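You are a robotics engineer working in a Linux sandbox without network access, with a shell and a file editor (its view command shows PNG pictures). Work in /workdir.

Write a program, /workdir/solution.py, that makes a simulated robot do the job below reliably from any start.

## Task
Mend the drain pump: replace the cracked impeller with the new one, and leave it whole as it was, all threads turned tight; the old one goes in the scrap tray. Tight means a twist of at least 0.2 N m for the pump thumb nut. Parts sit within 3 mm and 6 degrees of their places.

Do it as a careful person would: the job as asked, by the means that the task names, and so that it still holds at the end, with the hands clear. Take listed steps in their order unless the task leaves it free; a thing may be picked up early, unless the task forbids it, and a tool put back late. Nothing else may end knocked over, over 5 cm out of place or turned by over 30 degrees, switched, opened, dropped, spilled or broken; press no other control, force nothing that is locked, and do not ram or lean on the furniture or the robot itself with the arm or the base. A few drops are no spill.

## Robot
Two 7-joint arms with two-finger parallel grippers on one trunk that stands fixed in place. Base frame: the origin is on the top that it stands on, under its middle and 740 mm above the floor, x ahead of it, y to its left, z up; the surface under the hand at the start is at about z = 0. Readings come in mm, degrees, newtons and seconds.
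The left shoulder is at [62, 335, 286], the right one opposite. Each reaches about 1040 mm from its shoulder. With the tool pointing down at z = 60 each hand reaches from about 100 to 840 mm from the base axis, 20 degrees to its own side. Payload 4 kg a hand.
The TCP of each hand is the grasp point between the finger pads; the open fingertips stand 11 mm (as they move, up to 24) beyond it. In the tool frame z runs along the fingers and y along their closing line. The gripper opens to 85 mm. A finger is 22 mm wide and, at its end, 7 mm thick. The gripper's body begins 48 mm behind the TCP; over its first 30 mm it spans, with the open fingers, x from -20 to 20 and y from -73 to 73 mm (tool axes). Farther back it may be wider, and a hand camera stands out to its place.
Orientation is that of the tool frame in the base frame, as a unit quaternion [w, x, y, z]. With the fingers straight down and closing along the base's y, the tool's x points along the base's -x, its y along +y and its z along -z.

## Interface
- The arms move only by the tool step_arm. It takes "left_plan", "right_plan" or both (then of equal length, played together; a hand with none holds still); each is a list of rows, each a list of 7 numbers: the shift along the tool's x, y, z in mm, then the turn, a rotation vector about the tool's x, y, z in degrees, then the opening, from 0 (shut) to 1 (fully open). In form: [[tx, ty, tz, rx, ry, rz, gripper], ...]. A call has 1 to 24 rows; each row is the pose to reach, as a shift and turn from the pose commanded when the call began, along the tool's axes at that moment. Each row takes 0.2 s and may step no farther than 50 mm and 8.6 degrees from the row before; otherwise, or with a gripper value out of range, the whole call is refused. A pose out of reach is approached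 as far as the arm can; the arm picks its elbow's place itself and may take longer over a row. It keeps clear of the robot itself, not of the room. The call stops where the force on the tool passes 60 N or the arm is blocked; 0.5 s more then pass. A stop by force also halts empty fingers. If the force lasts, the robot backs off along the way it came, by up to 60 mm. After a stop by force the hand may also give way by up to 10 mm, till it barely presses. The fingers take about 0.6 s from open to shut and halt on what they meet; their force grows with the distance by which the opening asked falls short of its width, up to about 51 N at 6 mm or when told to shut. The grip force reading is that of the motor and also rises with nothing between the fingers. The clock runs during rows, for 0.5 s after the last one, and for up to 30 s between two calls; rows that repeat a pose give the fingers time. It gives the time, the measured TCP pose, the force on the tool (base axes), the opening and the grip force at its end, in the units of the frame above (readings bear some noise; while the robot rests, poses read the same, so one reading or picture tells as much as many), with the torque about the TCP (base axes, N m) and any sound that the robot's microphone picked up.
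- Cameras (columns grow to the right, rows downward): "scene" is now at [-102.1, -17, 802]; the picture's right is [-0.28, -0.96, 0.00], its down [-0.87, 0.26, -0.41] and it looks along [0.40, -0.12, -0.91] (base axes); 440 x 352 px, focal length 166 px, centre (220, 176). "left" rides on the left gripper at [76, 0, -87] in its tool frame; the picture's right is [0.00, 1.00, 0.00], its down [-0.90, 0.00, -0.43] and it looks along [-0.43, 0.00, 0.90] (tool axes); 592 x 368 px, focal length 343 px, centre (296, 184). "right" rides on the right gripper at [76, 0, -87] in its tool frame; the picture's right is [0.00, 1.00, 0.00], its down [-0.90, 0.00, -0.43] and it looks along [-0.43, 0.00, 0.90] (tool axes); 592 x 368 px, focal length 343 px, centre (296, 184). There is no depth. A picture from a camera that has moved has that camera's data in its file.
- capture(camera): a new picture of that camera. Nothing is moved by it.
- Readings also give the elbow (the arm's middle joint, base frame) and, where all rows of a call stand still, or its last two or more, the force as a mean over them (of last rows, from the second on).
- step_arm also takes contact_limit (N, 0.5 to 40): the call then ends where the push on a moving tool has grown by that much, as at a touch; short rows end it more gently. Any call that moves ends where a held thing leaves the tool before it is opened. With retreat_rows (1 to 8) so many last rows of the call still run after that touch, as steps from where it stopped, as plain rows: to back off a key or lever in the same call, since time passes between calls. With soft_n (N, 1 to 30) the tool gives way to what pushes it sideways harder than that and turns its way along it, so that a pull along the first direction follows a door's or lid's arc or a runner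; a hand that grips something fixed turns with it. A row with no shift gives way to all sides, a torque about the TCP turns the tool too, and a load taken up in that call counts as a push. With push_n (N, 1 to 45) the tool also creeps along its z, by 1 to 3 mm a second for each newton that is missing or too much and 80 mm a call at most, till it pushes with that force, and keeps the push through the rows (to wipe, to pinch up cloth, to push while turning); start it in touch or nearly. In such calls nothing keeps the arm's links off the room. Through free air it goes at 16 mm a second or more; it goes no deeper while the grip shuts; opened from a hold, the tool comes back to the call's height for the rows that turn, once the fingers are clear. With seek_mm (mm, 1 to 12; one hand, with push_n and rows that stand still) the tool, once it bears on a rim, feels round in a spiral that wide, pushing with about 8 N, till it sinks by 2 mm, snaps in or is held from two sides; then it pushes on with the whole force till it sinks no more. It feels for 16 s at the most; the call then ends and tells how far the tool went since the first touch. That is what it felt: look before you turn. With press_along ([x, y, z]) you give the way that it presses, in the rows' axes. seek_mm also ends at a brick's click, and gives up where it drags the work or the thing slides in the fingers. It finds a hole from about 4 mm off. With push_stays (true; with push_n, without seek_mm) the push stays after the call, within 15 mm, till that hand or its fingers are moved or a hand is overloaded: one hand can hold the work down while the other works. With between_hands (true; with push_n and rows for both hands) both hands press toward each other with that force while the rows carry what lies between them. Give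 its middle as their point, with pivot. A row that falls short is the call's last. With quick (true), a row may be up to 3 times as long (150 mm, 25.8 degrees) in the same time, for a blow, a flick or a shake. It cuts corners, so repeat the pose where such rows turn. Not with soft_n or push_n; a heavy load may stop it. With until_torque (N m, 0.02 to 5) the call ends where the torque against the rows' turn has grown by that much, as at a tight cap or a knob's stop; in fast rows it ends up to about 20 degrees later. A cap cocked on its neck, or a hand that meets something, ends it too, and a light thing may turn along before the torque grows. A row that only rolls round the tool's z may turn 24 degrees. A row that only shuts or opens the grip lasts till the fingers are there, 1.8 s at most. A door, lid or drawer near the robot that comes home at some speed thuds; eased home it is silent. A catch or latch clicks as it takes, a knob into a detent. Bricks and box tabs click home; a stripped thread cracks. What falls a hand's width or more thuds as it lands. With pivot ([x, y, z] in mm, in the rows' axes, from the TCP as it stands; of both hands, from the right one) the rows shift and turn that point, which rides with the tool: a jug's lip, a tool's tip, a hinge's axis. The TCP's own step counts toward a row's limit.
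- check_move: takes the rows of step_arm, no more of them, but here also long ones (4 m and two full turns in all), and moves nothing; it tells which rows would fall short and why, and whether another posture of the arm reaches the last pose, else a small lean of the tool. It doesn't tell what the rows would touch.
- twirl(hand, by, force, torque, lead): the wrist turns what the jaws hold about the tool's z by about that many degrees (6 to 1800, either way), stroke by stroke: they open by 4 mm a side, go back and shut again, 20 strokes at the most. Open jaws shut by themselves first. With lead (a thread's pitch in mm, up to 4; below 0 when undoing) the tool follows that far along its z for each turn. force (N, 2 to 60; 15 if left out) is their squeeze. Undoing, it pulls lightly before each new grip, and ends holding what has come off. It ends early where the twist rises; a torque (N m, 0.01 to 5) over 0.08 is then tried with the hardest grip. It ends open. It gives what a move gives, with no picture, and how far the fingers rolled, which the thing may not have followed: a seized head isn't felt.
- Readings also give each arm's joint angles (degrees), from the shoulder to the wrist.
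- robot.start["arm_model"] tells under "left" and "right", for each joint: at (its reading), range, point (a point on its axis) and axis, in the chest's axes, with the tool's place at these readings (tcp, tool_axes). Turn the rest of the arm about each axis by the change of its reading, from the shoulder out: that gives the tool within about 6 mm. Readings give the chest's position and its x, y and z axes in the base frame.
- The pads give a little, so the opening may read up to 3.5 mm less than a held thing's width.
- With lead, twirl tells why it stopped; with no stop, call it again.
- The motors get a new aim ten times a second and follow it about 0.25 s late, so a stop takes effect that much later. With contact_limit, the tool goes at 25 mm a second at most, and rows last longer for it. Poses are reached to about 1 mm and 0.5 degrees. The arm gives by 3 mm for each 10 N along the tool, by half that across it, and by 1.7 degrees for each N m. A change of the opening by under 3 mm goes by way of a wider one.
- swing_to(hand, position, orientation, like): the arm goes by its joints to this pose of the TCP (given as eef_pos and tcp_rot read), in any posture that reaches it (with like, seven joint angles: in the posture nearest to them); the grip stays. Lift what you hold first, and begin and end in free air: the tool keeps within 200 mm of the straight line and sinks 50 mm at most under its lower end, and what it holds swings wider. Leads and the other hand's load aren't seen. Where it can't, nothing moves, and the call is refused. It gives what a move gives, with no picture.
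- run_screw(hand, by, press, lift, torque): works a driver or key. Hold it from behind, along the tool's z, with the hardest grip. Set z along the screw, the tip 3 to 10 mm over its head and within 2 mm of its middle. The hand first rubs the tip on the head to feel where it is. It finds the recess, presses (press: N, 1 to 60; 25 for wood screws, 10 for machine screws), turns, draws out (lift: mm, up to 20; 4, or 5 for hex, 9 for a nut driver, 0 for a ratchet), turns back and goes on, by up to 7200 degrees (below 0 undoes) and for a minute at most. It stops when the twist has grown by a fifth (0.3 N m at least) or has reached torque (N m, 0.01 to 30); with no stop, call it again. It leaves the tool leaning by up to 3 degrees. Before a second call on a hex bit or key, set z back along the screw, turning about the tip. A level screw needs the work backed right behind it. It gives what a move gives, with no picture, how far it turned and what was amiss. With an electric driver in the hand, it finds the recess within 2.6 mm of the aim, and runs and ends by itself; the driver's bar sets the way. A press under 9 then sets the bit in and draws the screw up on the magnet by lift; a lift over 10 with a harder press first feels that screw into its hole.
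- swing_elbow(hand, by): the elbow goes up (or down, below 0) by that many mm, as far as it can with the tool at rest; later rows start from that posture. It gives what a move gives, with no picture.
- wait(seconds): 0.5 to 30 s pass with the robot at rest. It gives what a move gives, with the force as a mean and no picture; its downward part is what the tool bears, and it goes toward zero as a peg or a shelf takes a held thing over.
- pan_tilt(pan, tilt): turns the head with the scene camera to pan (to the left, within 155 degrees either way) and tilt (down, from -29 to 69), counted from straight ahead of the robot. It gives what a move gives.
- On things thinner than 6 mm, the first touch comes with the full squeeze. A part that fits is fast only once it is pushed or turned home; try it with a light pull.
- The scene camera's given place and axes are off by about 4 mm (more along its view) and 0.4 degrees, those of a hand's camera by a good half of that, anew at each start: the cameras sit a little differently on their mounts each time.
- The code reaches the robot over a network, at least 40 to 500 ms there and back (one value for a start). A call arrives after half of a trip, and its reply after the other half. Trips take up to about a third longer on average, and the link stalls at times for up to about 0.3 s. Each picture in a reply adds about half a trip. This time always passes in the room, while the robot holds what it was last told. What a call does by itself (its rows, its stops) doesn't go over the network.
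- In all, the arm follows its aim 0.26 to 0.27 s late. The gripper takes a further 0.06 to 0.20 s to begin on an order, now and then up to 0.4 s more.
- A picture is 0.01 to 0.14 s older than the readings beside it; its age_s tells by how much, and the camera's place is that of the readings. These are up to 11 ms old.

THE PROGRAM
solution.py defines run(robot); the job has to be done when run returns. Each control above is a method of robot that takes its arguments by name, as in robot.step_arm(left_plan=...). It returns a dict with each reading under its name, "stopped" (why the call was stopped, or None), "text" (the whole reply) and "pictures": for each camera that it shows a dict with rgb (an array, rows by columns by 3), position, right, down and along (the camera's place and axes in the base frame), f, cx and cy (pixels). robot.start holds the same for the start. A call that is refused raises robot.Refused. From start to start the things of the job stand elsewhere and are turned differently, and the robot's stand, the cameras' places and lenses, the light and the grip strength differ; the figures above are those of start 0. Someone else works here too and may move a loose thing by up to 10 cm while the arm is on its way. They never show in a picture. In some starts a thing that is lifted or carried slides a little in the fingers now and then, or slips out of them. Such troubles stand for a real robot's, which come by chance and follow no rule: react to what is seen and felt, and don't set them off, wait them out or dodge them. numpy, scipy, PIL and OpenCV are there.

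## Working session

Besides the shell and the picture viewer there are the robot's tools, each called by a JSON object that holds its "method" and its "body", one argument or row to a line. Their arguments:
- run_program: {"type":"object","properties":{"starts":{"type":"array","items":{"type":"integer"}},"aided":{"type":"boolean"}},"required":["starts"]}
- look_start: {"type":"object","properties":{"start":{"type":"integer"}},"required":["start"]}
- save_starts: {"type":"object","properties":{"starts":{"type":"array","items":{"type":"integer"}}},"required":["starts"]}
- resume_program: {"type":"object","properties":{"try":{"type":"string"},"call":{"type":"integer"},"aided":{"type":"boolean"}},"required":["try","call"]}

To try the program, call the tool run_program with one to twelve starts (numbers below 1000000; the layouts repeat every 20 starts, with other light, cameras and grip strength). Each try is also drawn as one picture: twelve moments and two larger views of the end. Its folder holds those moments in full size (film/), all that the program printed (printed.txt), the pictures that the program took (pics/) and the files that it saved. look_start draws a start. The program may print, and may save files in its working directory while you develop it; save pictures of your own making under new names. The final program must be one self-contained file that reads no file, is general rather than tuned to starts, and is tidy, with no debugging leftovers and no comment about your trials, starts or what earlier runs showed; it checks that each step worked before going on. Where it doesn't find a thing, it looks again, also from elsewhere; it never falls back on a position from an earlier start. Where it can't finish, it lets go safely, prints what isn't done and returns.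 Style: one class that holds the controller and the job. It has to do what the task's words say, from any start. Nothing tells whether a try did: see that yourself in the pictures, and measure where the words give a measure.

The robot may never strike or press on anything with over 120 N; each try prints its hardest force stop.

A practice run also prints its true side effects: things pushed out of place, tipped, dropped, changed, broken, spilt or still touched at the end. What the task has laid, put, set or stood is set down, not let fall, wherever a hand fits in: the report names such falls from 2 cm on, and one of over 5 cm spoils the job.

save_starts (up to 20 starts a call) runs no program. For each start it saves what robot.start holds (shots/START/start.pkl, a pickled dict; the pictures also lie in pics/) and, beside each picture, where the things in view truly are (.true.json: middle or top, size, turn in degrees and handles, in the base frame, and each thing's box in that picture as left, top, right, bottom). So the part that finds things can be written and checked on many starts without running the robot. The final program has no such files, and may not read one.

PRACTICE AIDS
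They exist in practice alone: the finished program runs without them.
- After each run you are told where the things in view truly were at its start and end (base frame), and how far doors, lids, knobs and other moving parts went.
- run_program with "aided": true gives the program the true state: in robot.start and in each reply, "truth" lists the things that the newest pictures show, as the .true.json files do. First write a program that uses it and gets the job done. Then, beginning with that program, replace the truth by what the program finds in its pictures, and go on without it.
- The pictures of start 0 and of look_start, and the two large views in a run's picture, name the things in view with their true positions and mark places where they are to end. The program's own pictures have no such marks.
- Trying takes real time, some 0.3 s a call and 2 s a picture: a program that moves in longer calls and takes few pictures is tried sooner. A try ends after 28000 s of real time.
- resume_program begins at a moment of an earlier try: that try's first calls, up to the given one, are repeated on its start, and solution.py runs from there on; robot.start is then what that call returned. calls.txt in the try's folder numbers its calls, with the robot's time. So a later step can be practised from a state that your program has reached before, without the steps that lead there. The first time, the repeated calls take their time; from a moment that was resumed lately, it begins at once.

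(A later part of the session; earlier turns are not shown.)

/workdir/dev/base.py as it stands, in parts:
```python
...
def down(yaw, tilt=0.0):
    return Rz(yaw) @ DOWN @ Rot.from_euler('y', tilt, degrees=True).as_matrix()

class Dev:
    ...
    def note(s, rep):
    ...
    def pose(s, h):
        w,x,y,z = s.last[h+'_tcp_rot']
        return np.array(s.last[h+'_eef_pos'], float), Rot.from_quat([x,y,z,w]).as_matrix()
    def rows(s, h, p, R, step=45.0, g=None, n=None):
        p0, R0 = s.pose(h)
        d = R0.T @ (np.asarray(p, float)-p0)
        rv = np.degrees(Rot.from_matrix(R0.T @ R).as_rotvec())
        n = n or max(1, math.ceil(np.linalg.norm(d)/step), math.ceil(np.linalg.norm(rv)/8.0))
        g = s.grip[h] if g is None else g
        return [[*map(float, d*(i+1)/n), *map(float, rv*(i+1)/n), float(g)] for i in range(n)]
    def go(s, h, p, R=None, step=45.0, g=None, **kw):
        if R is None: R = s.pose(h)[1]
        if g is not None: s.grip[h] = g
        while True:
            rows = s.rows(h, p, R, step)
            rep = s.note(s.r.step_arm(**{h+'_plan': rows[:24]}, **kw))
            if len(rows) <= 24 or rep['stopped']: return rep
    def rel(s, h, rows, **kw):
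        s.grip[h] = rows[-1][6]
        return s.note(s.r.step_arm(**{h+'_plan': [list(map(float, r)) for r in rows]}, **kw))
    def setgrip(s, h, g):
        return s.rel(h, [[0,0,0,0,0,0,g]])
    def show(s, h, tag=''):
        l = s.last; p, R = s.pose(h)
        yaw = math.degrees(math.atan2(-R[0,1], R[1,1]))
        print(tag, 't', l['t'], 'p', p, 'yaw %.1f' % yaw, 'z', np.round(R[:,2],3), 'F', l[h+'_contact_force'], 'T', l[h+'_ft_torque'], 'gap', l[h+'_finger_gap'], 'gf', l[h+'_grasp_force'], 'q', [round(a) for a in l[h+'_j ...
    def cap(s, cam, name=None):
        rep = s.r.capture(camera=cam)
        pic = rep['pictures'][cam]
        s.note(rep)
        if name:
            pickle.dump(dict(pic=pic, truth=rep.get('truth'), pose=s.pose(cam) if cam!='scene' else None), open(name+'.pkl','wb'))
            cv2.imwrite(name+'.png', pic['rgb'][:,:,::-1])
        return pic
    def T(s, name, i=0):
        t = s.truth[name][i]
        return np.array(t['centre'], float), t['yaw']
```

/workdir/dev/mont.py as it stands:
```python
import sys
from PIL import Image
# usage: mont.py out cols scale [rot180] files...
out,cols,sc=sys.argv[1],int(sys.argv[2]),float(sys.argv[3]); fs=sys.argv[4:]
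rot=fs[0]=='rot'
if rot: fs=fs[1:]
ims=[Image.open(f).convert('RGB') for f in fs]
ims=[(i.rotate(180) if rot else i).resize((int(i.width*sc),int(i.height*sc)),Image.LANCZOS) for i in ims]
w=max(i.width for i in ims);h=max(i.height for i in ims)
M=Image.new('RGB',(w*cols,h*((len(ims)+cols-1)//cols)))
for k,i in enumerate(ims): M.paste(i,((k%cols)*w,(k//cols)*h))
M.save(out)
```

View /workdir/pics/m1.png

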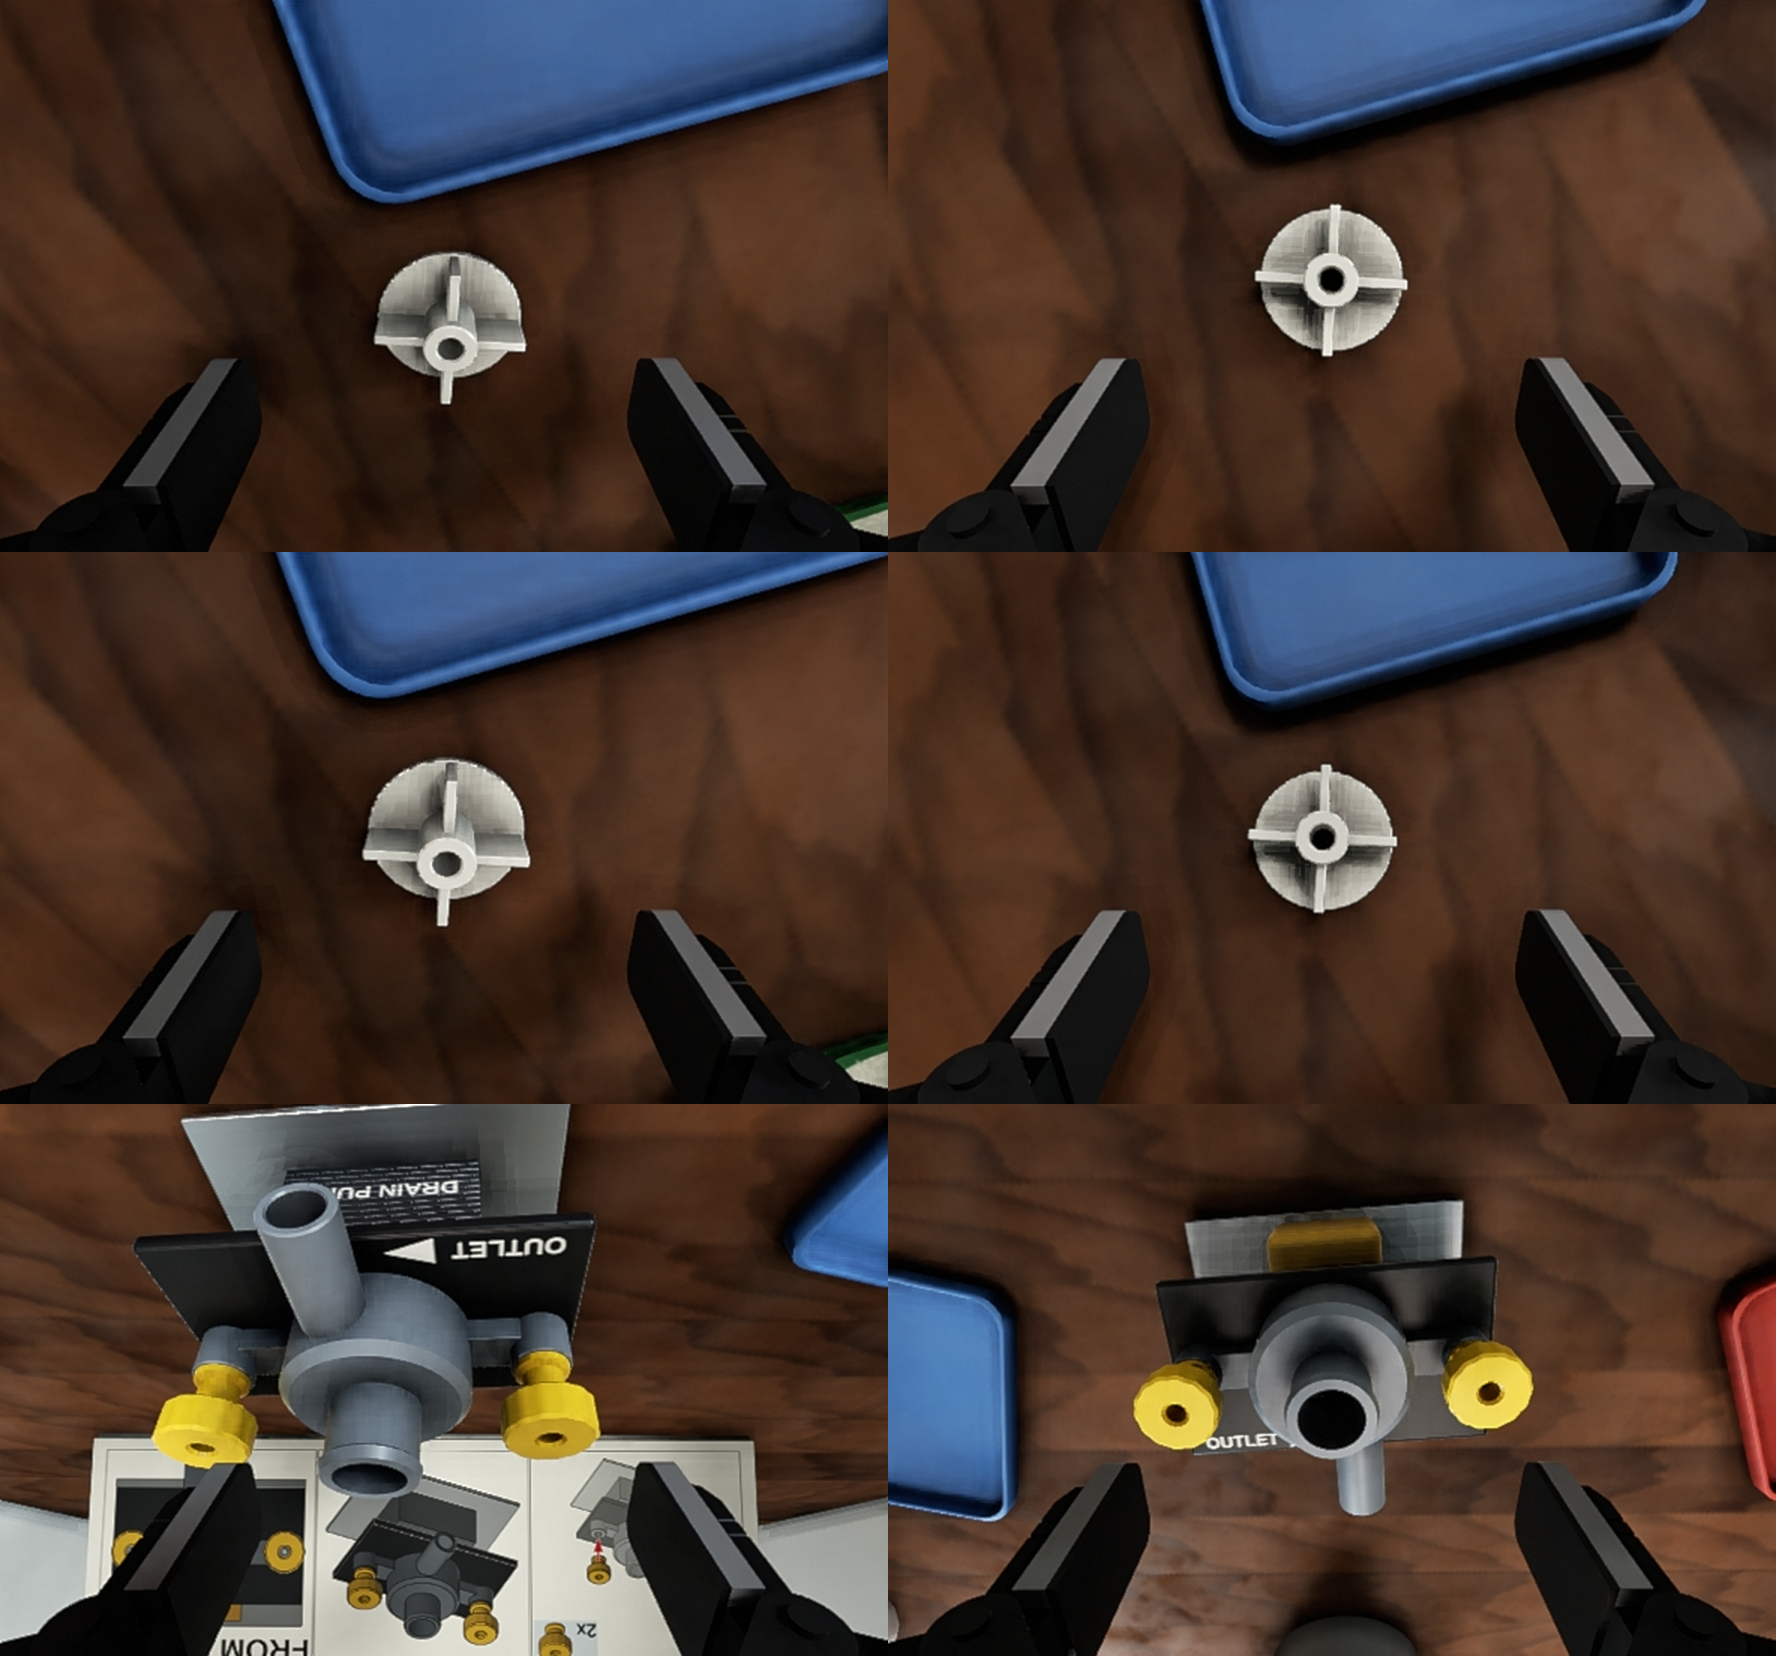

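```bash
cd /workdir; sed -n 4p runs/004_start0/printed.txt; cat > dev/e3.py <<'EOF'
def extra(rep):
    print('   >>', {k: v for k, v in rep.items() if k not in ('text','pictures','truth') and not k.startswith(('left_','right_','chest','head'))})
    print('   >>', [l for l in rep['text'].split('\n') if not l.startswith(('left_','right_','chest','head','t:'))])
def things(s, names=('pump thumb nut','drain pump motor','pump cover','cracked impeller','new impeller')):
    print('   TT', '; '.join('%s %s %s/%s' % (t['name'][-8:], t['centre'], t['yaw'], t['tilt']) for n in names for t in s.truth.get(n, [])))
def run(robot):
    s = Dev(robot)
    h = 'left'
    rep = robot.check_move(right_plan=s.rows('right', [150, -380, 520], down(0), n=1)); extra(rep)
    rep = robot.check_move(left_plan=s.rows('left', [200, 330, 30], down(0), n=1)); extra(rep)
    s.go('right', [400, -250, 500], down(0)); s.show('right')
    s.go('right', [150, -380, 520], down(0)); s.show('right')
    s.go(h, [256.3, -40, 200], down(94), g=0.5); s.show(h)
    s.go(h, [256.3, -40, 130], down(94)); s.show(h); s.cap(h, 'n0')
    s.go(h, [256.3, -40, 110.5], down(94)); s.show(h)
    s.go(h, [256.3, -40, 110.5], down(94)); s.show(h); s.cap(h, 'n1')
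    s.setgrip(h, 0.0); s.show(h); s.cap(h, 'n2'); things(s)
    for i in range(6):
        rep = s.note(robot.twirl(hand=h, by=-360, force=40, lead=-1.0)); extra(rep); s.show(h)
        s.cap(h, 'n3_%d' % i); things(s)
EOF
cat dev/base.py dev/e3.py > solution.py
```

```text
 t 11.6 p [304.4 346.1  42. ] yaw 59.7 z [-0.242 -0.415 -0.877] F [0.5, -0.1, 0.5] T [0.02, 0.02, -0.02] gap 85.1 gf 0.1 q [-50, 45, -36, 124, 10, 40, 130] stop stopped in row 2 (left hand): the arm was blocked (forearm on something outside); the commanded pose is now the measured one
```

{"method": "run_program", "body": {
  "starts": [0],
  "aided": true
}}

```text
start 0: the program ran to its end; ended at 234 s after 24 calls; force stops 0; side effects: none; picture: runs/005_start0/film.png
truly, at the start (base frame, mm): drain pump motor middle [253.0, 8.0, 42.0], turned -86.0 degrees; new impeller middle [291.0, 319.0, 9.0], turned 57.0 degrees; pump cover middle [238.0, 7.0, 82.0], turned -86.0 degrees; pump thumb nut middle [250.0, 56.0, 84.0], turned -86.0 degrees; pump thumb nut middle [256.0, -40.0, 84.0], turned -86.0 degrees; cracked impeller middle [253.0, 8.0, 69.0], turned -86.0 degrees; pmp scrap top [231.0, -256.0, 4.0], turned -63.0 degrees; drain pump leaflet middle [515.0, 14.0, 133.0], turned -90.0 degrees; spares tray middle [215.0, 231.0, 7.0], turned -104.0 degrees; scrap tray middle [231.0, -256.0, 7.0], turned -63.0 degrees
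truly, at the end (base frame, mm): drain pump motor middle [254.0, 4.0, 42.0], turned -83.0 degrees; new impeller middle [291.0, 319.0, 9.0], turned 57.0 degrees; pump cover middle [238.0, 2.0, 82.0], turned -83.0 degrees; pump thumb nut middle [248.0, 52.0, 84.0], turned -83.0 degrees; pump thumb nut middle [259.0, -43.0, 90.0], turned -91.0 degrees; cracked impeller middle [253.0, 4.0, 69.0], turned -84.0 degrees; pmp scrap top [231.0, -256.0, 4.0], turned -63.0 degrees; scrap tray middle [231.0, -256.0, 7.0], turned -63.0 degrees; drain pump leaflet middle [515.0, 14.0, 133.0], turned -90.0 degrees; spares tray middle [215.0, 231.0, 7.0], turned -104.0 degrees; red tea towel middle [280.0, -465.0, 21.0], its own corners [[154.0, -469.0, 1.0], [245.0, -515.0, 1.0], [419.0, -414.0, 1.0], [310.0, -511.0, 23.0]], 19% lying open
86.0/0; impeller [253.0, 8.0, 69.0] -86.0/0; impeller [291.0, 319.0, 9.0] 57.0/0
   >> {'stopped': None, 't': 80.2, 'fingers rolled': -360.0, 'strokes': 3}
   >> ['fingers rolled: -360.0', 'strokes: 3']
 t 80.2 p [256.2 -41.8 112.6] yaw -85.8 z [ 0.004 -0.007 -1.   ] F [-0.7, 0.5, -0.3] T [0.02, -0.04, 0.02] gap 38.8 gf 0.1 q [85, 32, 33, 109, -23, 46, -134] stop None
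   TT humb nut [256.0, -42.0, 86.0] -86.0/0; mp motor [251.0, 6.0, 42.0] -84.0/0; mp cover [236.0, 4.0, 82.0] -84.0/0; impeller [251.0, 6.0, 69.0] -84.0/0; impeller [291.0, 319.0, 9.0] 57.0/0
   >> {'stopped': None, 't': 118.6, 'fingers rolled': -360.0, 'strokes': 3}
   >> ['fingers rolled: -360.0', 'strokes: 3']
 t 118.6 p [255.9 -42.6 114.3] yaw -86.2 z [ 0.016 -0.004 -1.   ] F [-0.1, -0.1, -0.2] T [-0.01, 0.03, 0.01] gap 38.8 gf 0.2 q [85, 31, 31, 109, -22, 45, -136] stop None
   TT humb nut [256.0, -43.0, 87.0] -87.0/0; mp motor [252.0, 5.0, 42.0] -85.0/0; mp cover [236.0, 4.0, 82.0] -85.0/0; impeller [252.0, 5.0, 69.0] -85.0/0; impeller [291.0, 319.0, 9.0] 57.0/0
   >> {'stopped': None, 't': 157.1, 'fingers rolled': -360.0, 'strokes': 3}
   >> ['fingers rolled: -360.0', 'strokes: 3']
 t 157.1 p [257.1 -42.7 115.4] yaw -86.0 z [ 0.016 -0.004 -1.   ] F [0.6, -0.4, 0.1] T [-0.03, 0.0, 0.02] gap 38.8 gf 0.1 q [84, 31, 30, 109, -20, 45, -137] stop None
   TT humb nut [257.0, -43.0, 88.0] -88.0/0; mp motor [253.0, 5.0, 42.0] -84.0/0; mp cover [237.0, 3.0, 82.0] -84.0/0; impeller [252.0, 5.0, 69.0] -85.0/0; impeller [291.0, 319.0, 9.0] 57.0/0
   >> {'stopped': None, 't': 195.4, 'fingers rolled': -360.0, 'strokes': 3}
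   >> ['fingers rolled: -360.0', 'strokes: 3']
 t 195.4 p [258.2 -44.2 116.4] yaw -86.0 z [ 0.008  0.    -1.   ] F [0.1, -0.1, 0.6] T [-0.03, 0.01, -0.02] gap 38.8 gf 0.0 q [83, 31, 30, 108, -20, 46, -137] stop None
   TT humb nut [259.0, -43.0, 89.0] -89.0/0; mp motor [253.0, 4.0, 42.0] -83.0/0; mp cover [238.0, 3.0, 82.0] -83.0/0; impeller [253.0, 4.0, 69.0] -84.0/0; impeller [291.0, 319.0, 9.0] 57.0/0
   >> {'stopped': None, 't': 234.0, 'fingers rolled': -360.0, 'strokes': 3}
   >> ['fingers rolled: -360.0', 'strokes: 3']
 t 234.0 p [259.3 -43.6 117.3] yaw -85.9 z [-0.012  0.008 -1.   ] F [-0.3, -0.8, -0.5] T [0.03, -0.02, -0.01] gap 38.3 gf 0.1 q [81, 31, 28, 107, -19, 47, -137] stop None
   TT humb nut [259.0, -43.0, 90.0] -91.0/0; mp motor [254.0, 4.0, 42.0] -83.0/0; mp cover [238.0, 2.0, 82.0] -83.0/0; impeller [253.0, 4.0, 69.0] -84.0/0; impeller [291.0, 319.0, 9.0] 57.0/0
```

```bash
cd /workdir/runs/005_start0; cut -c1-400 printed.txt | head -18; python3 ../../dev/mont.py /workdir/pics/m1.png 3 1 n0.png n1.png n2.png n3_0.png n3_2.png n3_5.png
```

```text
   >> {'stopped': None, 'right hand would fall short': 'row 1 (row 1: joint 6, 7 at its end (1 is at the shoulder); short by 33.0 mm and 0.0 degrees; no clear posture reaches the last pose from here; it does with the tool turned by [-15.0, 0.0, 0.0] degrees about the base axes)'}
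   >> ['right hand would fall short: row 1 (row 1: joint 6, 7 at its end (1 is at the shoulder); short by 33.0 mm and 0.0 degrees; no clear posture reaches the last pose from here; it does with the tool turned by [-15.0, 0.0, 0.0] degrees about the base axes)']
   >> {'stopped': None, 'left hand would fall short': 'row 1 (row 1: joint 4 at its end (1 is at the shoulder); short by 116.0 mm and 0.0 degrees; no clear posture reaches the last pose from here; it does with the tool turned by [-21.0, 21.0, 0.0] degrees about the base axes)'}
   >> ['left hand would fall short: row 1 (row 1: joint 4 at its end (1 is at the shoulder); short by 116.0 mm and 0.0 degrees; no clear posture reaches the last pose from here; it does with the tool turned by [-21.0, 21.0, 0.0] degrees about the base axes)']
 t 2.0 p [ 399.8 -251.   500.6] yaw 0.0 z [ 0.004  0.004 -1.   ] F [-0.4, -0.3, 0.3] T [0.01, 0.06, 0.01] gap 85.2 gf 0.1 q [-11, 9, -31, 62, 5, 110, 162] stop None
 t 4.5 p [ 200.3 -353.6  516.6] yaw 0.0 z [ 0.002  0.002 -1.   ] F [1.1, -0.1, 0.3] T [0.0, -0.05, 0.0] gap 85.2 gf 0.1 q [19, -21, 13, 82, 5, 118, 175] stop None
 t 7.6 p [256.  -41.  199.5] yaw 94.1 z [ 0.001  0.007 -1.   ] F [-0.6, -0.2, 0.3] T [0.01, -0.01, -0.02] gap 42.6 gf 0.1 q [54, 22, -11, 100, 5, 58, 19] stop None
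 t 8.7 p [257.3 -39.5 131.3] yaw 94.0 z [ 0.    -0.003 -1.   ] F [0.7, 0.3, 0.4] T [0.01, 0.0, 0.0] gap 42.6 gf 0.2 q [54, 28, -10, 107, 6, 46, 18] stop None
 t 9.8 p [256.  -39.9 110.5] yaw 94.0 z [-0.001 -0.004 -1.   ] F [-0.1, 0.5, 0.4] T [0.02, -0.02, 0.02] gap 42.6 gf 0.1 q [55, 30, -10, 108, 7, 42, 17] stop None
 t 10.8 p [255.9 -39.9 110.6] yaw 94.0 z [ 0.    -0.006 -1.   ] F [-0.8, -1.1, -0.4] T [-0.01, -0.01, 0.01] gap 42.6 gf 0.1 q [55, 30, -10, 108, 7, 42, 17] stop None
 t 12.8 p [256.3 -40.1 110.1] yaw 94.0 z [ 0.003  0.    -1.   ] F [-1.0, 1.1, -0.5] T [0.02, 0.01, -0.01] gap 25.9 gf 50.8 q [55, 30, -10, 108, 7, 43, 17] stop None
   TT humb nut [256.0, -40.0, 84.0] -86.0/0; mp motor [253.0, 8.0, 42.0] -86.0/0; mp cover [238.0, 7.0, 82.0] -86.0/0; impeller [253.0, 8.0, 69.0] -86.0/0; impeller [291.0, 319.0, 9.0] 57.0/0
   >> {'stopped': None, 't': 41.5, 'fingers rolled': -360.0, 'strokes': 3}
   >> ['fingers rolled: -360.0', 'strokes: 3']
 t 41.5 p [255.9 -39.7 111.2] yaw -86.1 z [-0.011 -0.    -1.   ] F [-0.3, 1.2, -0.4] T [0.0, 0.02, 0.0] gap 38.8 gf 0.0 q [87, 33, 37, 109, -27, 47, -130] stop None
   TT humb nut [256.0, -40.0, 85.0] -86.0/0; mp motor [253.0, 8.0, 42.0] -86.0/0; mp cover [238.0, 7.0, 82.0] -86.0/0; impeller [253.0, 8.0, 69.0] -86.0/0; impeller [291.0, 319.0, 9.0] 57.0/0
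   >> {'stopped': None, 't': 80.2, 'fingers rolled': -360.0, 'strokes': 3}
   >> ['fingers rolled: -360.0', 'strokes: 3']
```

View /workdir/pics/m1.png

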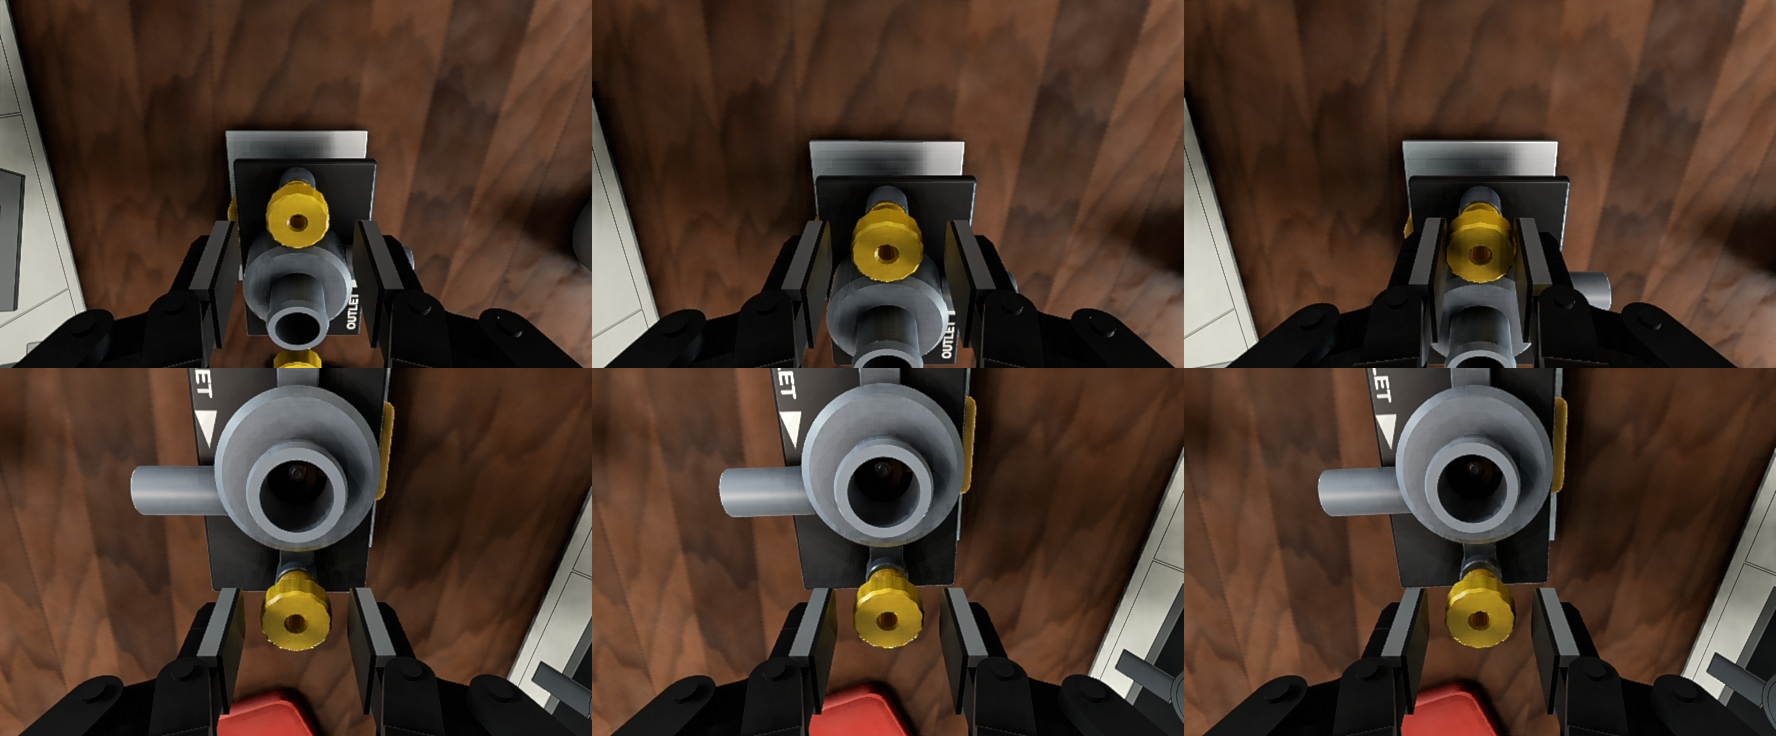

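```bash
cd /workdir; cat >> dev/base.py <<'EOF'
def extra(rep):
    print('   >>', [l for l in rep['text'].split('\n') if not l.startswith(('left_','right_','chest','head','t:'))])
def things(s, names=('pump thumb nut','drain pump motor','pump cover','cracked impeller','new impeller')):
    print('   TT', '; '.join('%s %s %s/%s' % (t['name'][:3]+t['name'][-3:], [int(v) for v in t['centre']], int(t['yaw']), t['tilt']) for n in names for t in s.truth.get(n, [])))
EOF
cat > dev/e4.py <<'EOF'
def run(robot):
    s = Dev(robot)
    h = 'left'
    for i in range(8):
        rep = s.note(robot.twirl(hand=h, by=-360, force=15, lead=-1.0)); extra(rep); s.show(h)
        s.cap(h, 'n4_%d' % i); things(s)
        if rep[h+'_finger_gap'] < 28: break
EOF
cat dev/base.py dev/e4.py > solution.py; tail -3 runs/005_start0/calls.txt
```

```text
22 195.6 s capture
23 234.0 s twirl
24 234.2 s capture
```

{"method": "resume_program", "body": {
  "try": "runs/005_start0",
  "call": 23,
  "aided": true
}}

```text
start 0: the program ran to its end; ended at 254 s after 2 calls; force stops 0; side effects: pmp nut1 is still touched; picture: runs/006_start0/film.png
truly, at the start (base frame, mm): drain pump motor middle [253.0, 8.0, 42.0], turned -86.0 degrees; new impeller middle [291.0, 319.0, 9.0], turned 57.0 degrees; pump cover middle [238.0, 7.0, 82.0], turned -86.0 degrees; pump thumb nut middle [250.0, 56.0, 84.0], turned -86.0 degrees; pump thumb nut middle [256.0, -40.0, 84.0], turned -86.0 degrees; cracked impeller middle [253.0, 8.0, 69.0], turned -86.0 degrees; pmp scrap top [231.0, -256.0, 4.0], turned -63.0 degrees; drain pump leaflet middle [515.0, 14.0, 133.0], turned -90.0 degrees; spares tray middle [215.0, 231.0, 7.0], turned -104.0 degrees; scrap tray middle [231.0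, -256.0, 7.0], turned -63.0 degrees
truly, at the end (base frame, mm): drain pump motor middle [254.0, 4.0, 42.0], turned -83.0 degrees; pump cover middle [238.0, 2.0, 82.0], turned -83.0 degrees; pump thumb nut middle [248.0, 52.0, 84.0], turned -83.0 degrees; pump thumb nut middle [259.0, -43.0, 95.0], turned 139.0 degrees; cracked impeller middle [253.0, 4.0, 69.0], turned -84.0 degrees; pmp scrap top [231.0, -256.0, 4.0], turned -63.0 degrees; scrap tray middle [231.0, -256.0, 7.0], turned -63.0 degrees; drain pump leaflet middle [515.0, 14.0, 133.0], turned -90.0 degrees; spares tray middle [215.0, 231.0, 7.0], turned -104.0 degrees; red tea towel middle [280.0, -465.0, 21.0], its own corners [[154.0, -469.0, 1.0], [245.0, -515.0, 1.0], [419.0, -414.0, 1.0], [310.0, -511.0, 23.0]], 19% lying open
   >> ['fingers rolled: -230.0', 'strokes: 2', 'stopped: it has come off its thread and is still held']
 t 254.0 p [259.5 -43.2 123.2] yaw -35.5 z [-0.011  0.004 -1.   ] F [-1.3, 0.1, -1.3] T [-0.03, -0.02, 0.03] gap 25.9 gf 50.5 q [95, 36, 51, 107, -35, 54, -172] stop it has come off its thread and is still held
   TT pumnut [248, 52, 84] -83/0; pumnut [259, -43, 95] 139/1; drator [254, 4, 42] -83/0; pumver [238, 2, 82] -83/0; craler [253, 4, 69] -84/0; newler [291, 319, 9] 57/0
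```

```bash
cd /workdir; tail -3 runs/006_start0/calls.txt; cat > dev/e5.py <<'EOF'
def run(robot):
    s = Dev(robot)
    h = 'left'; s.grip[h] = 0.0
    p, R = s.pose(h)
    s.go(h, p+[0,0,25], down(-60)); s.show(h); s.cap(h, 'held1'); things(s)
    s.go(h, p+[0,0,25], down(180)); s.show(h)
    s.go(h, [330, -110, 150], down(120)); s.show(h)
    s.go(h, [330, -110, 46], down(120)); s.show(h); s.cap(h, 'held2')
    s.rel(h, [[0,0,2*i,0,0,0,0] for i in range(1,10)], contact_limit=2.0); s.show(h, 'touch'); things(s)
    s.setgrip(h, 0.45); s.show(h); things(s)
    p, R = s.pose(h)
    s.go(h, p+[0,0,30], R); s.cap(h, 'parked'); things(s)
    s.go(h, [330, -110, 150], down(120))
    c = np.array([248.0, 52.0, 110.5])
    s.go(h, c+[0,0,40], down(7)); s.show(h); s.cap(h, 'over2')
    s.go(h, c, down(7), g=31.5/85); s.show(h); things(s)
    def stroke(a, dz, g, **kw):
        n = math.ceil(abs(a)/24)
        return s.rel(h, [[0,0,dz*(i+1)/n,0,0,a*(i+1)/n,g] for i in range(n)], **kw)
    for k in range(4):
        g = 22/85
        s.setgrip(h, g); s.show(h, 'shut')
        extra(stroke(-264, -264/360, g)); s.show(h, 'fwd'); things(s)
        g = 31.5/85
        s.setgrip(h, g); s.show(h, 'open')
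        stroke(264, 0, g); s.show(h, 'back'); things(s)
    s.cap(h, 'x')
    things(s)
EOF
cat dev/base.py dev/e5.py > solution.py
```

```text
23 234.0 s twirl
24 254.0 s twirl
25 254.1 s capture
```

{"method": "resume_program", "body": {
  "try": "runs/006_start0",
  "call": 24,
  "aided": true
}}

```text
start 0: the program ran to its end; ended at 316 s after 31 calls; force stops 0; side effects: none; picture: runs/007_start0/film.png
truly, at the start (base frame, mm): drain pump motor middle [253.0, 8.0, 42.0], turned -86.0 degrees; new impeller middle [291.0, 319.0, 9.0], turned 57.0 degrees; pump cover middle [238.0, 7.0, 82.0], turned -86.0 degrees; pump thumb nut middle [250.0, 56.0, 84.0], turned -86.0 degrees; pump thumb nut middle [256.0, -40.0, 84.0], turned -86.0 degrees; cracked impeller middle [253.0, 8.0, 69.0], turned -86.0 degrees; pmp scrap top [231.0, -256.0, 4.0], turned -63.0 degrees; drain pump leaflet middle [515.0, 14.0, 133.0], turned -90.0 degrees; spares tray middle [215.0, 231.0, 7.0], turned -104.0 degrees; scrap tray middle [231.0, -256.0, 7.0], turned -63.0 degrees
truly, at the end (base frame, mm): drain pump motor middle [255.0, 4.0, 42.0], turned -81.0 degrees; new impeller middle [291.0, 319.0, 9.0], turned 57.0 degrees; pump cover middle [240.0, 1.0, 82.0], turned -81.0 degrees; pump thumb nut middle [247.0, 51.0, 87.0], turned -106.0 degrees; pump thumb nut middle [330.0, -111.0, 12.0], turned -65.0 degrees; pmp scrap top [231.0, -256.0, 4.0], turned -63.0 degrees; spares tray middle [215.0, 231.0, 7.0], turned -104.0 degrees; drain pump leaflet middle [515.0, 14.0, 133.0], turned -90.0 degrees; scrap tray middle [231.0, -256.0, 7.0], turned -63.0 degrees
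pumnut [330, -111, 12] -65/0; drator [254, 7, 42] -82/0; pumver [238, 5, 82] -82/0; craler [253, 7, 69] -83/0; newler [291, 319, 9] 57/0
shut t 296.1 p [247.6  53.9 112.5] yaw 7.0 z [-0.003  0.01  -1.   ] F [-1.3, 4.6, 2.2] T [0.06, 0.0, -0.07] gap 25.7 gf 23.3 q [7, 50, -79, 121, 57, 63, 57] stop None
   >> ["left joints allow a turn about the tool's z of: [360.0, 0.0]"]
fwd t 299.9 p [248.6  51.9 113.7] yaw -88.5 z [-0.     0.008 -1.   ] F [-1.0, 3.3, 0.1] T [0.01, -0.09, -0.05] gap 25.4 gf 22.3 q [109, 47, 84, 124, -54, 63, -87] stop None
   TT pumnut [248, 52, 88] -15/1; pumnut [330, -111, 12] -65/0; drator [254, 5, 43] -83/1; pumver [240, 2, 83] -83/1; craler [254, 4, 70] -83/1; newler [291, 319, 9] 57/0
open t 301.2 p [248.3  51.6 112.6] yaw -88.9 z [-0.001  0.007 -1.   ] F [-0.1, -0.6, 0.0] T [0.02, 0.0, 0.0] gap 31.8 gf 0.0 q [108, 47, 84, 124, -54, 63, -87] stop None
back t 305.1 p [247.7  52.  112.4] yaw 6.9 z [-0.004 -0.    -1.   ] F [-0.6, 0.0, 0.3] T [-0.03, -0.03, -0.01] gap 31.8 gf 0.1 q [7, 50, -79, 122, 58, 63, 57] stop None
   TT pumnut [249, 53, 86] -15/0; pumnut [330, -111, 12] -65/0; drator [255, 5, 42] -83/0; pumver [240, 4, 82] -83/0; craler [255, 5, 69] -83/0; newler [291, 319, 9] 57/0
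shut t 306.2 p [247.5  52.5 112.4] yaw 7.0 z [-0.     0.008 -1.   ] F [0.2, 0.3, 1.7] T [-0.02, -0.01, 0.03] gap 25.7 gf 23.6 q [7, 50, -79, 121, 58, 63, 56] stop None
   >> ["left joints allow a turn about the tool's z of: [360.0, -10.0]"]
fwd t 310.0 p [247.2  52.1 113.9] yaw -88.4 z [-0.001  0.004 -1.   ] F [-1.4, 4.4, 1.4] T [0.03, 0.05, -0.06] gap 25.3 gf 22.0 q [109, 45, 82, 125, -53, 62, -89] stop None
   TT pumnut [247, 50, 88] -106/1; pumnut [330, -111, 12] -65/0; drator [254, 4, 43] -81/1; pumver [239, 1, 83] -81/1; craler [254, 3, 70] -81/1; newler [291, 319, 9] 57/0
open t 312.2 p [247.5  51.2 114.8] yaw -88.2 z [ 0.001  0.004 -1.   ] F [-0.2, -0.8, -0.2] T [-0.03, -0.02, 0.01] gap 31.7 gf 0.0 q [109, 45, 82, 124, -53, 62, -89] stop None
back t 316.2 p [248.4  51.8 113.6] yaw 7.3 z [-0.004  0.004 -1.   ] F [0.8, 1.1, 0.1] T [-0.06, 0.03, -0.04] gap 31.7 gf 0.0 q [6, 53, -82, 121, 59, 66, 55] stop None
   TT pumnut [247, 51, 87] -106/0; pumnut [330, -111, 12] -65/0; drator [255, 4, 42] -81/0; pumver [240, 1, 82] -81/0; craler [255, 4, 69] -81/0; newler [291, 319, 9] 57/0
   TT pumnut [247, 51, 87] -106/0; pumnut [330, -111, 12] -65/0; drator [255, 4, 42] -81/0; pumver [240, 1, 82] -81/0; craler [255, 4, 69] -81/0; newler [291, 319, 9] 57/0
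```

```bash
cd /workdir; cut -c1-260 $(ls -d runs/* | tail -1)/printed.txt
```

```text
 t 255.5 p [259.3 -43.  148. ] yaw -59.9 z [-0.005 -0.001 -1.   ] F [0.0, -1.2, -0.1] T [0.02, -0.01, 0.01] gap 25.6 gf 50.0 q [96, 33, 51, 106, -31, 56, -152] stop None
   TT pumnut [248, 52, 84] -83/0; pumnut [259, -43, 120] 115/1; drator [254, 4, 42] -83/0; pumver [238, 2, 82] -83/0; craler [253, 4, 69] -84/0; newler [291, 319, 9] 57/0
 t 259.7 p [260.4 -43.7 149. ] yaw 179.9 z [ 0.002 -0.    -1.   ] F [-0.7, 0.0, 0.5] T [-0.02, -0.01, 0.01] gap 25.6 gf 51.1 q [75, 27, 19, 105, -11, 50, -51] stop None
 t 262.0 p [ 329.3 -109.   149.3] yaw 120.1 z [ 0.003  0.001 -1.   ] F [0.1, -0.3, -0.8] T [-0.01, 0.05, 0.02] gap 25.6 gf 51.2 q [60, 36, 2, 86, -1, 58, 3] stop None
 t 263.3 p [ 328.7 -110.    45.8] yaw 120.3 z [ 0.003  0.001 -1.   ] F [0.5, -0.3, 0.1] T [0.01, -0.05, -0.01] gap 25.6 gf 50.8 q [60, 45, 2, 91, -2, 44, 3] stop None
touch t 265.3 p [ 329.9 -110.7   40.2] yaw 120.3 z [ 0.004 -0.    -1.   ] F [-0.8, -0.5, 0.3] T [-0.01, 0.02, 0.03] gap 25.6 gf 50.6 q [60, 46, 2, 91, -2, 43, 3] stop stopped in row 5 (left hand): the force on the tool changed by as much as was asked; the comm
   TT pumnut [248, 52, 84] -83/0; pumnut [330, -111, 12] -65/1; drator [254, 4, 42] -83/0; pumver [238, 2, 82] -83/0; craler [253, 4, 69] -84/0; newler [291, 319, 9] 57/0
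 t 266.4 p [ 329.9 -110.7   40.2] yaw 120.3 z [ 0.004 -0.    -1.   ] F [-1.1, 1.1, -0.8] T [-0.01, 0.0, -0.01] gap 38.3 gf 0.0 q [60, 46, 2, 91, -2, 43, 3] stop None
   TT pumnut [248, 52, 84] -83/0; pumnut [330, -111, 12] -65/0; drator [254, 4, 42] -83/0; pumver [238, 2, 82] -83/0; craler [253, 4, 69] -84/0; newler [291, 319, 9] 57/0
   TT pumnut [248, 52, 84] -83/0; pumnut [330, -111, 12] -65/0; drator [254, 4, 42] -83/0; pumver [238, 2, 82] -83/0; craler [253, 4, 69] -84/0; newler [291, 319, 9] 57/0
 t 272.4 p [248.5  51.2 150. ] yaw 6.8 z [ 0.002 -0.008 -1.   ] F [-1.0, 0.7, 0.8] T [-0.02, -0.01, -0.01] gap 38.3 gf 0.2 q [32, 19, -30, 120, 14, 44, 103] stop None
 t 274.1 p [247.1  52.7 111.5] yaw 7.0 z [-0.     0.006 -1.   ] F [-0.1, -0.2, 0.4] T [0.02, -0.03, -0.01] gap 31.8 gf 0.0 q [35, 24, -27, 122, 18, 38, 98] stop None
   TT pumnut [248, 52, 84] -83/0; pumnut [330, -111, 12] -65/0; drator [254, 4, 42] -83/0; pumver [238, 2, 82] -83/0; craler [253, 4, 69] -84/0; newler [291, 319, 9] 57/0
shut t 275.2 p [247.3  52.2 111.8] yaw 7.0 z [-0.     0.006 -1.   ] F [-1.1, -1.8, 2.2] T [0.04, 0.0, 0.01] gap 26.0 gf 24.5 q [35, 24, -27, 122, 18, 38, 98] stop None
   >> ["left joints allow a turn about the tool's z of: [360.0, -10.0]"]
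fwd t 279.5 p [246.5  53.1 112.3] yaw -88.5 z [-0.003  0.008 -1.   ] F [-3.3, 4.0, 4.1] T [0.04, -0.03, -0.01] gap 26.0 gf 24.5 q [108, 46, 83, 125, -53, 62, -88] stop None
   TT pumnut [246, 53, 85] -179/0; pumnut [330, -111, 12] -65/0; drator [253, 5, 42] -82/0; pumver [238, 3, 82] -82/0; craler [253, 5, 69] -82/0; newler [291, 319, 9] 57/0
open t 281.0 p [246.4  53.  112.3] yaw -88.3 z [-0.003  0.008 -1.   ] F [0.8, 0.1, -0.1] T [-0.01, -0.03, 0.01] gap 31.8 gf 0.0 q [108, 46, 83, 125, -53, 62, -88] stop None
back t 284.8 p [247.5  52.6 111.1] yaw 6.9 z [-0.008  0.004 -1.   ] F [-0.4, -0.4, -0.9] T [0.01, 0.0, -0.02] gap 31.8 gf 0.1 q [7, 50, -79, 121, 58, 63, 57] stop None
   TT pumnut [246, 53, 85] -179/0; pumnut [330, -111, 12] -65/0; drator [253, 5, 42] -82/0; pumver [238, 3, 82] -82/0; craler [253, 5, 69] -82/0; newler [291, 319, 9] 57/0
shut t 285.9 p [247.4  52.9 111.2] yaw 7.0 z [-0.006  0.006 -1.   ] F [0.4, 2.6, 0.4] T [-0.01, -0.02, 0.01] gap 25.5 gf 24.0 q [7, 50, -79, 121, 57, 63, 57] stop None
   >> ["left joints allow a turn about the tool's z of: [360.0, 0.0]"]
fwd t 289.8 p [247.5  52.8 112. ] yaw -88.9 z [-0.003  0.006 -1.   ] F [-1.0, 2.4, 0.8] T [0.01, -0.09, 0.0] gap 25.2 gf 21.3 q [108, 47, 84, 125, -54, 63, -86] stop None
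   TT pumnut [247, 54, 87] 77/1; pumnut [330, -111, 12] -65/0; drator [254, 7, 43] -82/1; pumver [239, 4, 83] -82/1; craler [254, 6, 70] -83/1; newler [291, 319, 9] 57/0
open t 290.9 p [247.8  52.3 112.1] yaw -88.7 z [-0.     0.006 -1.   ] F [0.1, -0.3, 0.7] T [-0.01, -0.04, -0.01] gap 31.7 gf 0.0 q [109, 47, 84, 125, -54, 63, -87] stop None
back t 294.8 p [248.3  51.7 112.2] yaw 7.2 z [-0.004  0.002 -1.   ] F [0.9, -0.2, -0.3] T [0.04, 0.05, 0.0] gap 31.7 gf 0.4 q [7, 50, -79, 121, 58, 63, 56] stop None
   TT pumnut [247, 55, 85] 77/0; pumnut [330, -111, 12] -65/0; drator [254, 7, 42] -82/0; pumver [238, 5, 82] -82/0; craler [253, 7, 69] -83/0; newler [291, 319, 9] 57/0
shut t 296.1 p [247.6  53.9 112.5] yaw 7.0 z [-0.003  0.01  -1.   ] F [-1.3, 4.6, 2.2] T [0.06, 0.0, -0.07] gap 25.7 gf 23.3 q [7, 50, -79, 121, 57, 63, 57] stop None
   >> ["left joints allow a turn about the tool's z of: [360.0, 0.0]"]
fwd t 299.9 p [248.6  51.9 113.7] yaw -88.5 z [-0.     0.008 -1.   ] F [-1.0, 3.3, 0.1] T [0.01, -0.09, -0.05] gap 25.4 gf 22.3 q [109, 47, 84, 124, -54, 63, -87] stop None
   TT pumnut [248, 52, 88] -15/1; pumnut [330, -111, 12] -65/0; drator [254, 5, 43] -83/1; pumver [240, 2, 83] -83/1; craler [254, 4, 70] -83/1; newler [291, 319, 9] 57/0
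open t 301.2 p [248.3  51.6 112.6] yaw -88.9 z [-0.001  0.007 -1.   ] F [-0.1, -0.6, 0.0] T [0.02, 0.0, 0.0] gap 31.8 gf 0.0 q [108, 47, 84, 124, -54, 63, -87] stop None
back t 305.1 p [247.7  52.  112.4] yaw 6.9 z [-0.004 -0.    -1.   ] F [-0.6, 0.0, 0.3] T [-0.03, -0.03, -0.01] gap 31.8 gf 0.1 q [7, 50, -79, 122, 58, 63, 57] stop None
   TT pumnut [249, 53, 86] -15/0; pumnut [330, -111, 12] -65/0; drator [255, 5, 42] -83/0; pumver [240, 4, 82] -83/0; craler [255, 5, 69] -83/0; newler [291, 319, 9] 57/0
shut t 306.2 p [247.5  52.5 112.4] yaw 7.0 z [-0.     0.008 -1.   ] F [0.2, 0.3, 1.7] T [-0.02, -0.01, 0.03] gap 25.7 gf 23.6 q [7, 50, -79, 121, 58, 63, 56] stop None
   >> ["left joints allow a turn about the tool's z of: [360.0, -10.0]"]
fwd t 310.0 p [247.2  52.1 113.9] yaw -88.4 z [-0.001  0.004 -1.   ] F [-1.4, 4.4, 1.4] T [0.03, 0.05, -0.06] gap 25.3 gf 22.0 q [109, 45, 82, 125, -53, 62, -89] stop None
   TT pumnut [247, 50, 88] -106/1; pumnut [330, -111, 12] -65/0; drator [254, 4, 43] -81/1; pumver [239, 1, 83] -81/1; craler [254, 3, 70] -81/1; newler [291, 319, 9] 57/0
open t 312.2 p [247.5  51.2 114.8] yaw -88.2 z [ 0.001  0.004 -1.   ] F [-0.2, -0.8, -0.2] T [-0.03, -0.02, 0.01] gap 31.7 gf 0.0 q [109, 45, 82, 124, -53, 62, -89] stop None
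back t 316.2 p [248.4  51.8 113.6] yaw 7.3 z [-0.004  0.004 -1.   ] F [0.8, 1.1, 0.1] T [-0.06, 0.03, -0.04] gap 31.7 gf 0.0 q [6, 53, -82, 121, 59, 66, 55] stop None
   TT pumnut [247, 51, 87] -106/0; pumnut [330, -111, 12] -65/0; drator [255, 4, 42] -81/0; pumver [240, 1, 82] -81/0; craler [255, 4, 69] -81/0; newler [291, 319, 9] 57/0
   TT pumnut [247, 51, 87] -106/0; pumnut [330, -111, 12] -65/0; drator [255, 4, 42] -81/0; pumver [240, 1, 82] -81/0; craler [255, 4, 69] -81/0; newler [291, 319, 9] 57/0
```

```bash
cd /workdir; tail -3 runs/007_start0/calls.txt; cat >> dev/base.py <<'EOF'
def stroke(s, h, a, dz, g, per=24, **kw):
    n = math.ceil(abs(a)/per)
    return s.rel(h, [[0,0,dz*(i+1)/n,0,0,a*(i+1)/n,g] for i in range(n)], **kw)
def line(s, h, dz, step, **kw):
    n = math.ceil(abs(dz)/step)
    return s.rel(h, [[0,0,dz*(i+1)/n,0,0,0,s.grip[h]] for i in range(n)], **kw)
def short(s, h, tag=''):
    l = s.last; p, R = s.pose(h)
    print(tag, 't', l['t'], p, 'yaw %.0f' % math.degrees(math.atan2(-R[0,1], R[1,1])), 'F', l[h+'_contact_force'], 'Tz', l[h+'_ft_torque'][2], 'gap', l[h+'_finger_gap'], 'gf', l[h+'_grasp_force'], (l['stopped'] or '')[:90])
EOF
cat > dev/e6.py <<'EOF'
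def run(robot):
    s = Dev(robot)
    h = 'left'; s.grip[h] = 31.5/85
    s.go(h, [247, 51.3, 113.3], down(60)); s.show(h)
    N = ('pump thumb nut','drain pump motor')
    for k in range(9):
        g = 23/85
        s.setgrip(h, g)
        stroke(s, h, -180, -0.3, g, per=15); short(s, h, 'fwd %d' % k)
        if k >= 4:
            rep = line(s, h, -4, 1, contact_limit=2.0); short(s, h, 'pull')
            if not rep['stopped']: break
        g = 31.5/85
        s.setgrip(h, g)
        stroke(s, h, 180, 0, g, per=24); things(s, N)
    things(s, N)
    p, R = s.pose(h)
    s.go(h, p+[0,0,30], down(180), g=0.0); s.cap(h, 'held1')
    s.go(h, [330, 100, 150], down(150))
    s.go(h, [330, 100, 46], down(150)); s.cap(h, 'held2')
    line(s, h, 18, 2, contact_limit=2.0); short(s, h, 'touch')
    s.setgrip(h, 0.45)
    s.go(h, [330, 100, 150], down(150))
    m, yaw = s.T('drain pump motor')
    s.go(h, [m[0], m[1], 150], down(yaw+270)); s.show(h); s.cap(h, 'cover_over'); things(s)
    m, yaw = s.T('drain pump motor')
    s.go(h, [m[0], m[1], 112], down(yaw+270))
    s.setgrip(h, 0.0); short(s, h, 'grip cover'); s.cap(h, 'cover_grip')
    line(s, h, -10, 2, contact_limit=6.0); short(s, h, 'lift'); things(s)
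    line(s, h, -22, 4, contact_limit=6.0); short(s, h, 'lift'); s.cap(h, 'cover_up')
    s.go(h, [m[0], m[1], 175], down(yaw+270)); s.cap(h, 'cover_up2')
    s.go(h, [140, 110, 175], down(140)); s.show(h)
    s.go(h, [140, -100, 175], down(140)); s.show(h)
    s.go(h, [140, -100, 62], down(140)); s.show(h); s.cap(h, 'cover_low')
    line(s, h, 18, 2, contact_limit=2.0); short(s, h, 'touch')
    s.setgrip(h, 0.5); things(s)
    s.go(h, [140, -100, 100], down(140)); s.cap(h, 'cover_parked')
    s.go(h, [140, -100, 170], down(140))
    s.go(h, [m[0], m[1], 170], down(yaw+270), g=1.0)
    s.go(h, [m[0], m[1], 110], down(yaw+270)); s.cap(h, 'bare_a')
    s.go(h, [m[0]-20, m[1], 110], down(yaw+270, 25)); s.cap(h, 'bare_b')
    s.go(h, [m[0], m[1], 110], down(yaw+270)); things(s)
EOF
cat dev/base.py dev/e6.py > solution.py
```

```text
53 312.2 s step_arm
54 316.2 s step_arm
55 316.3 s capture
```

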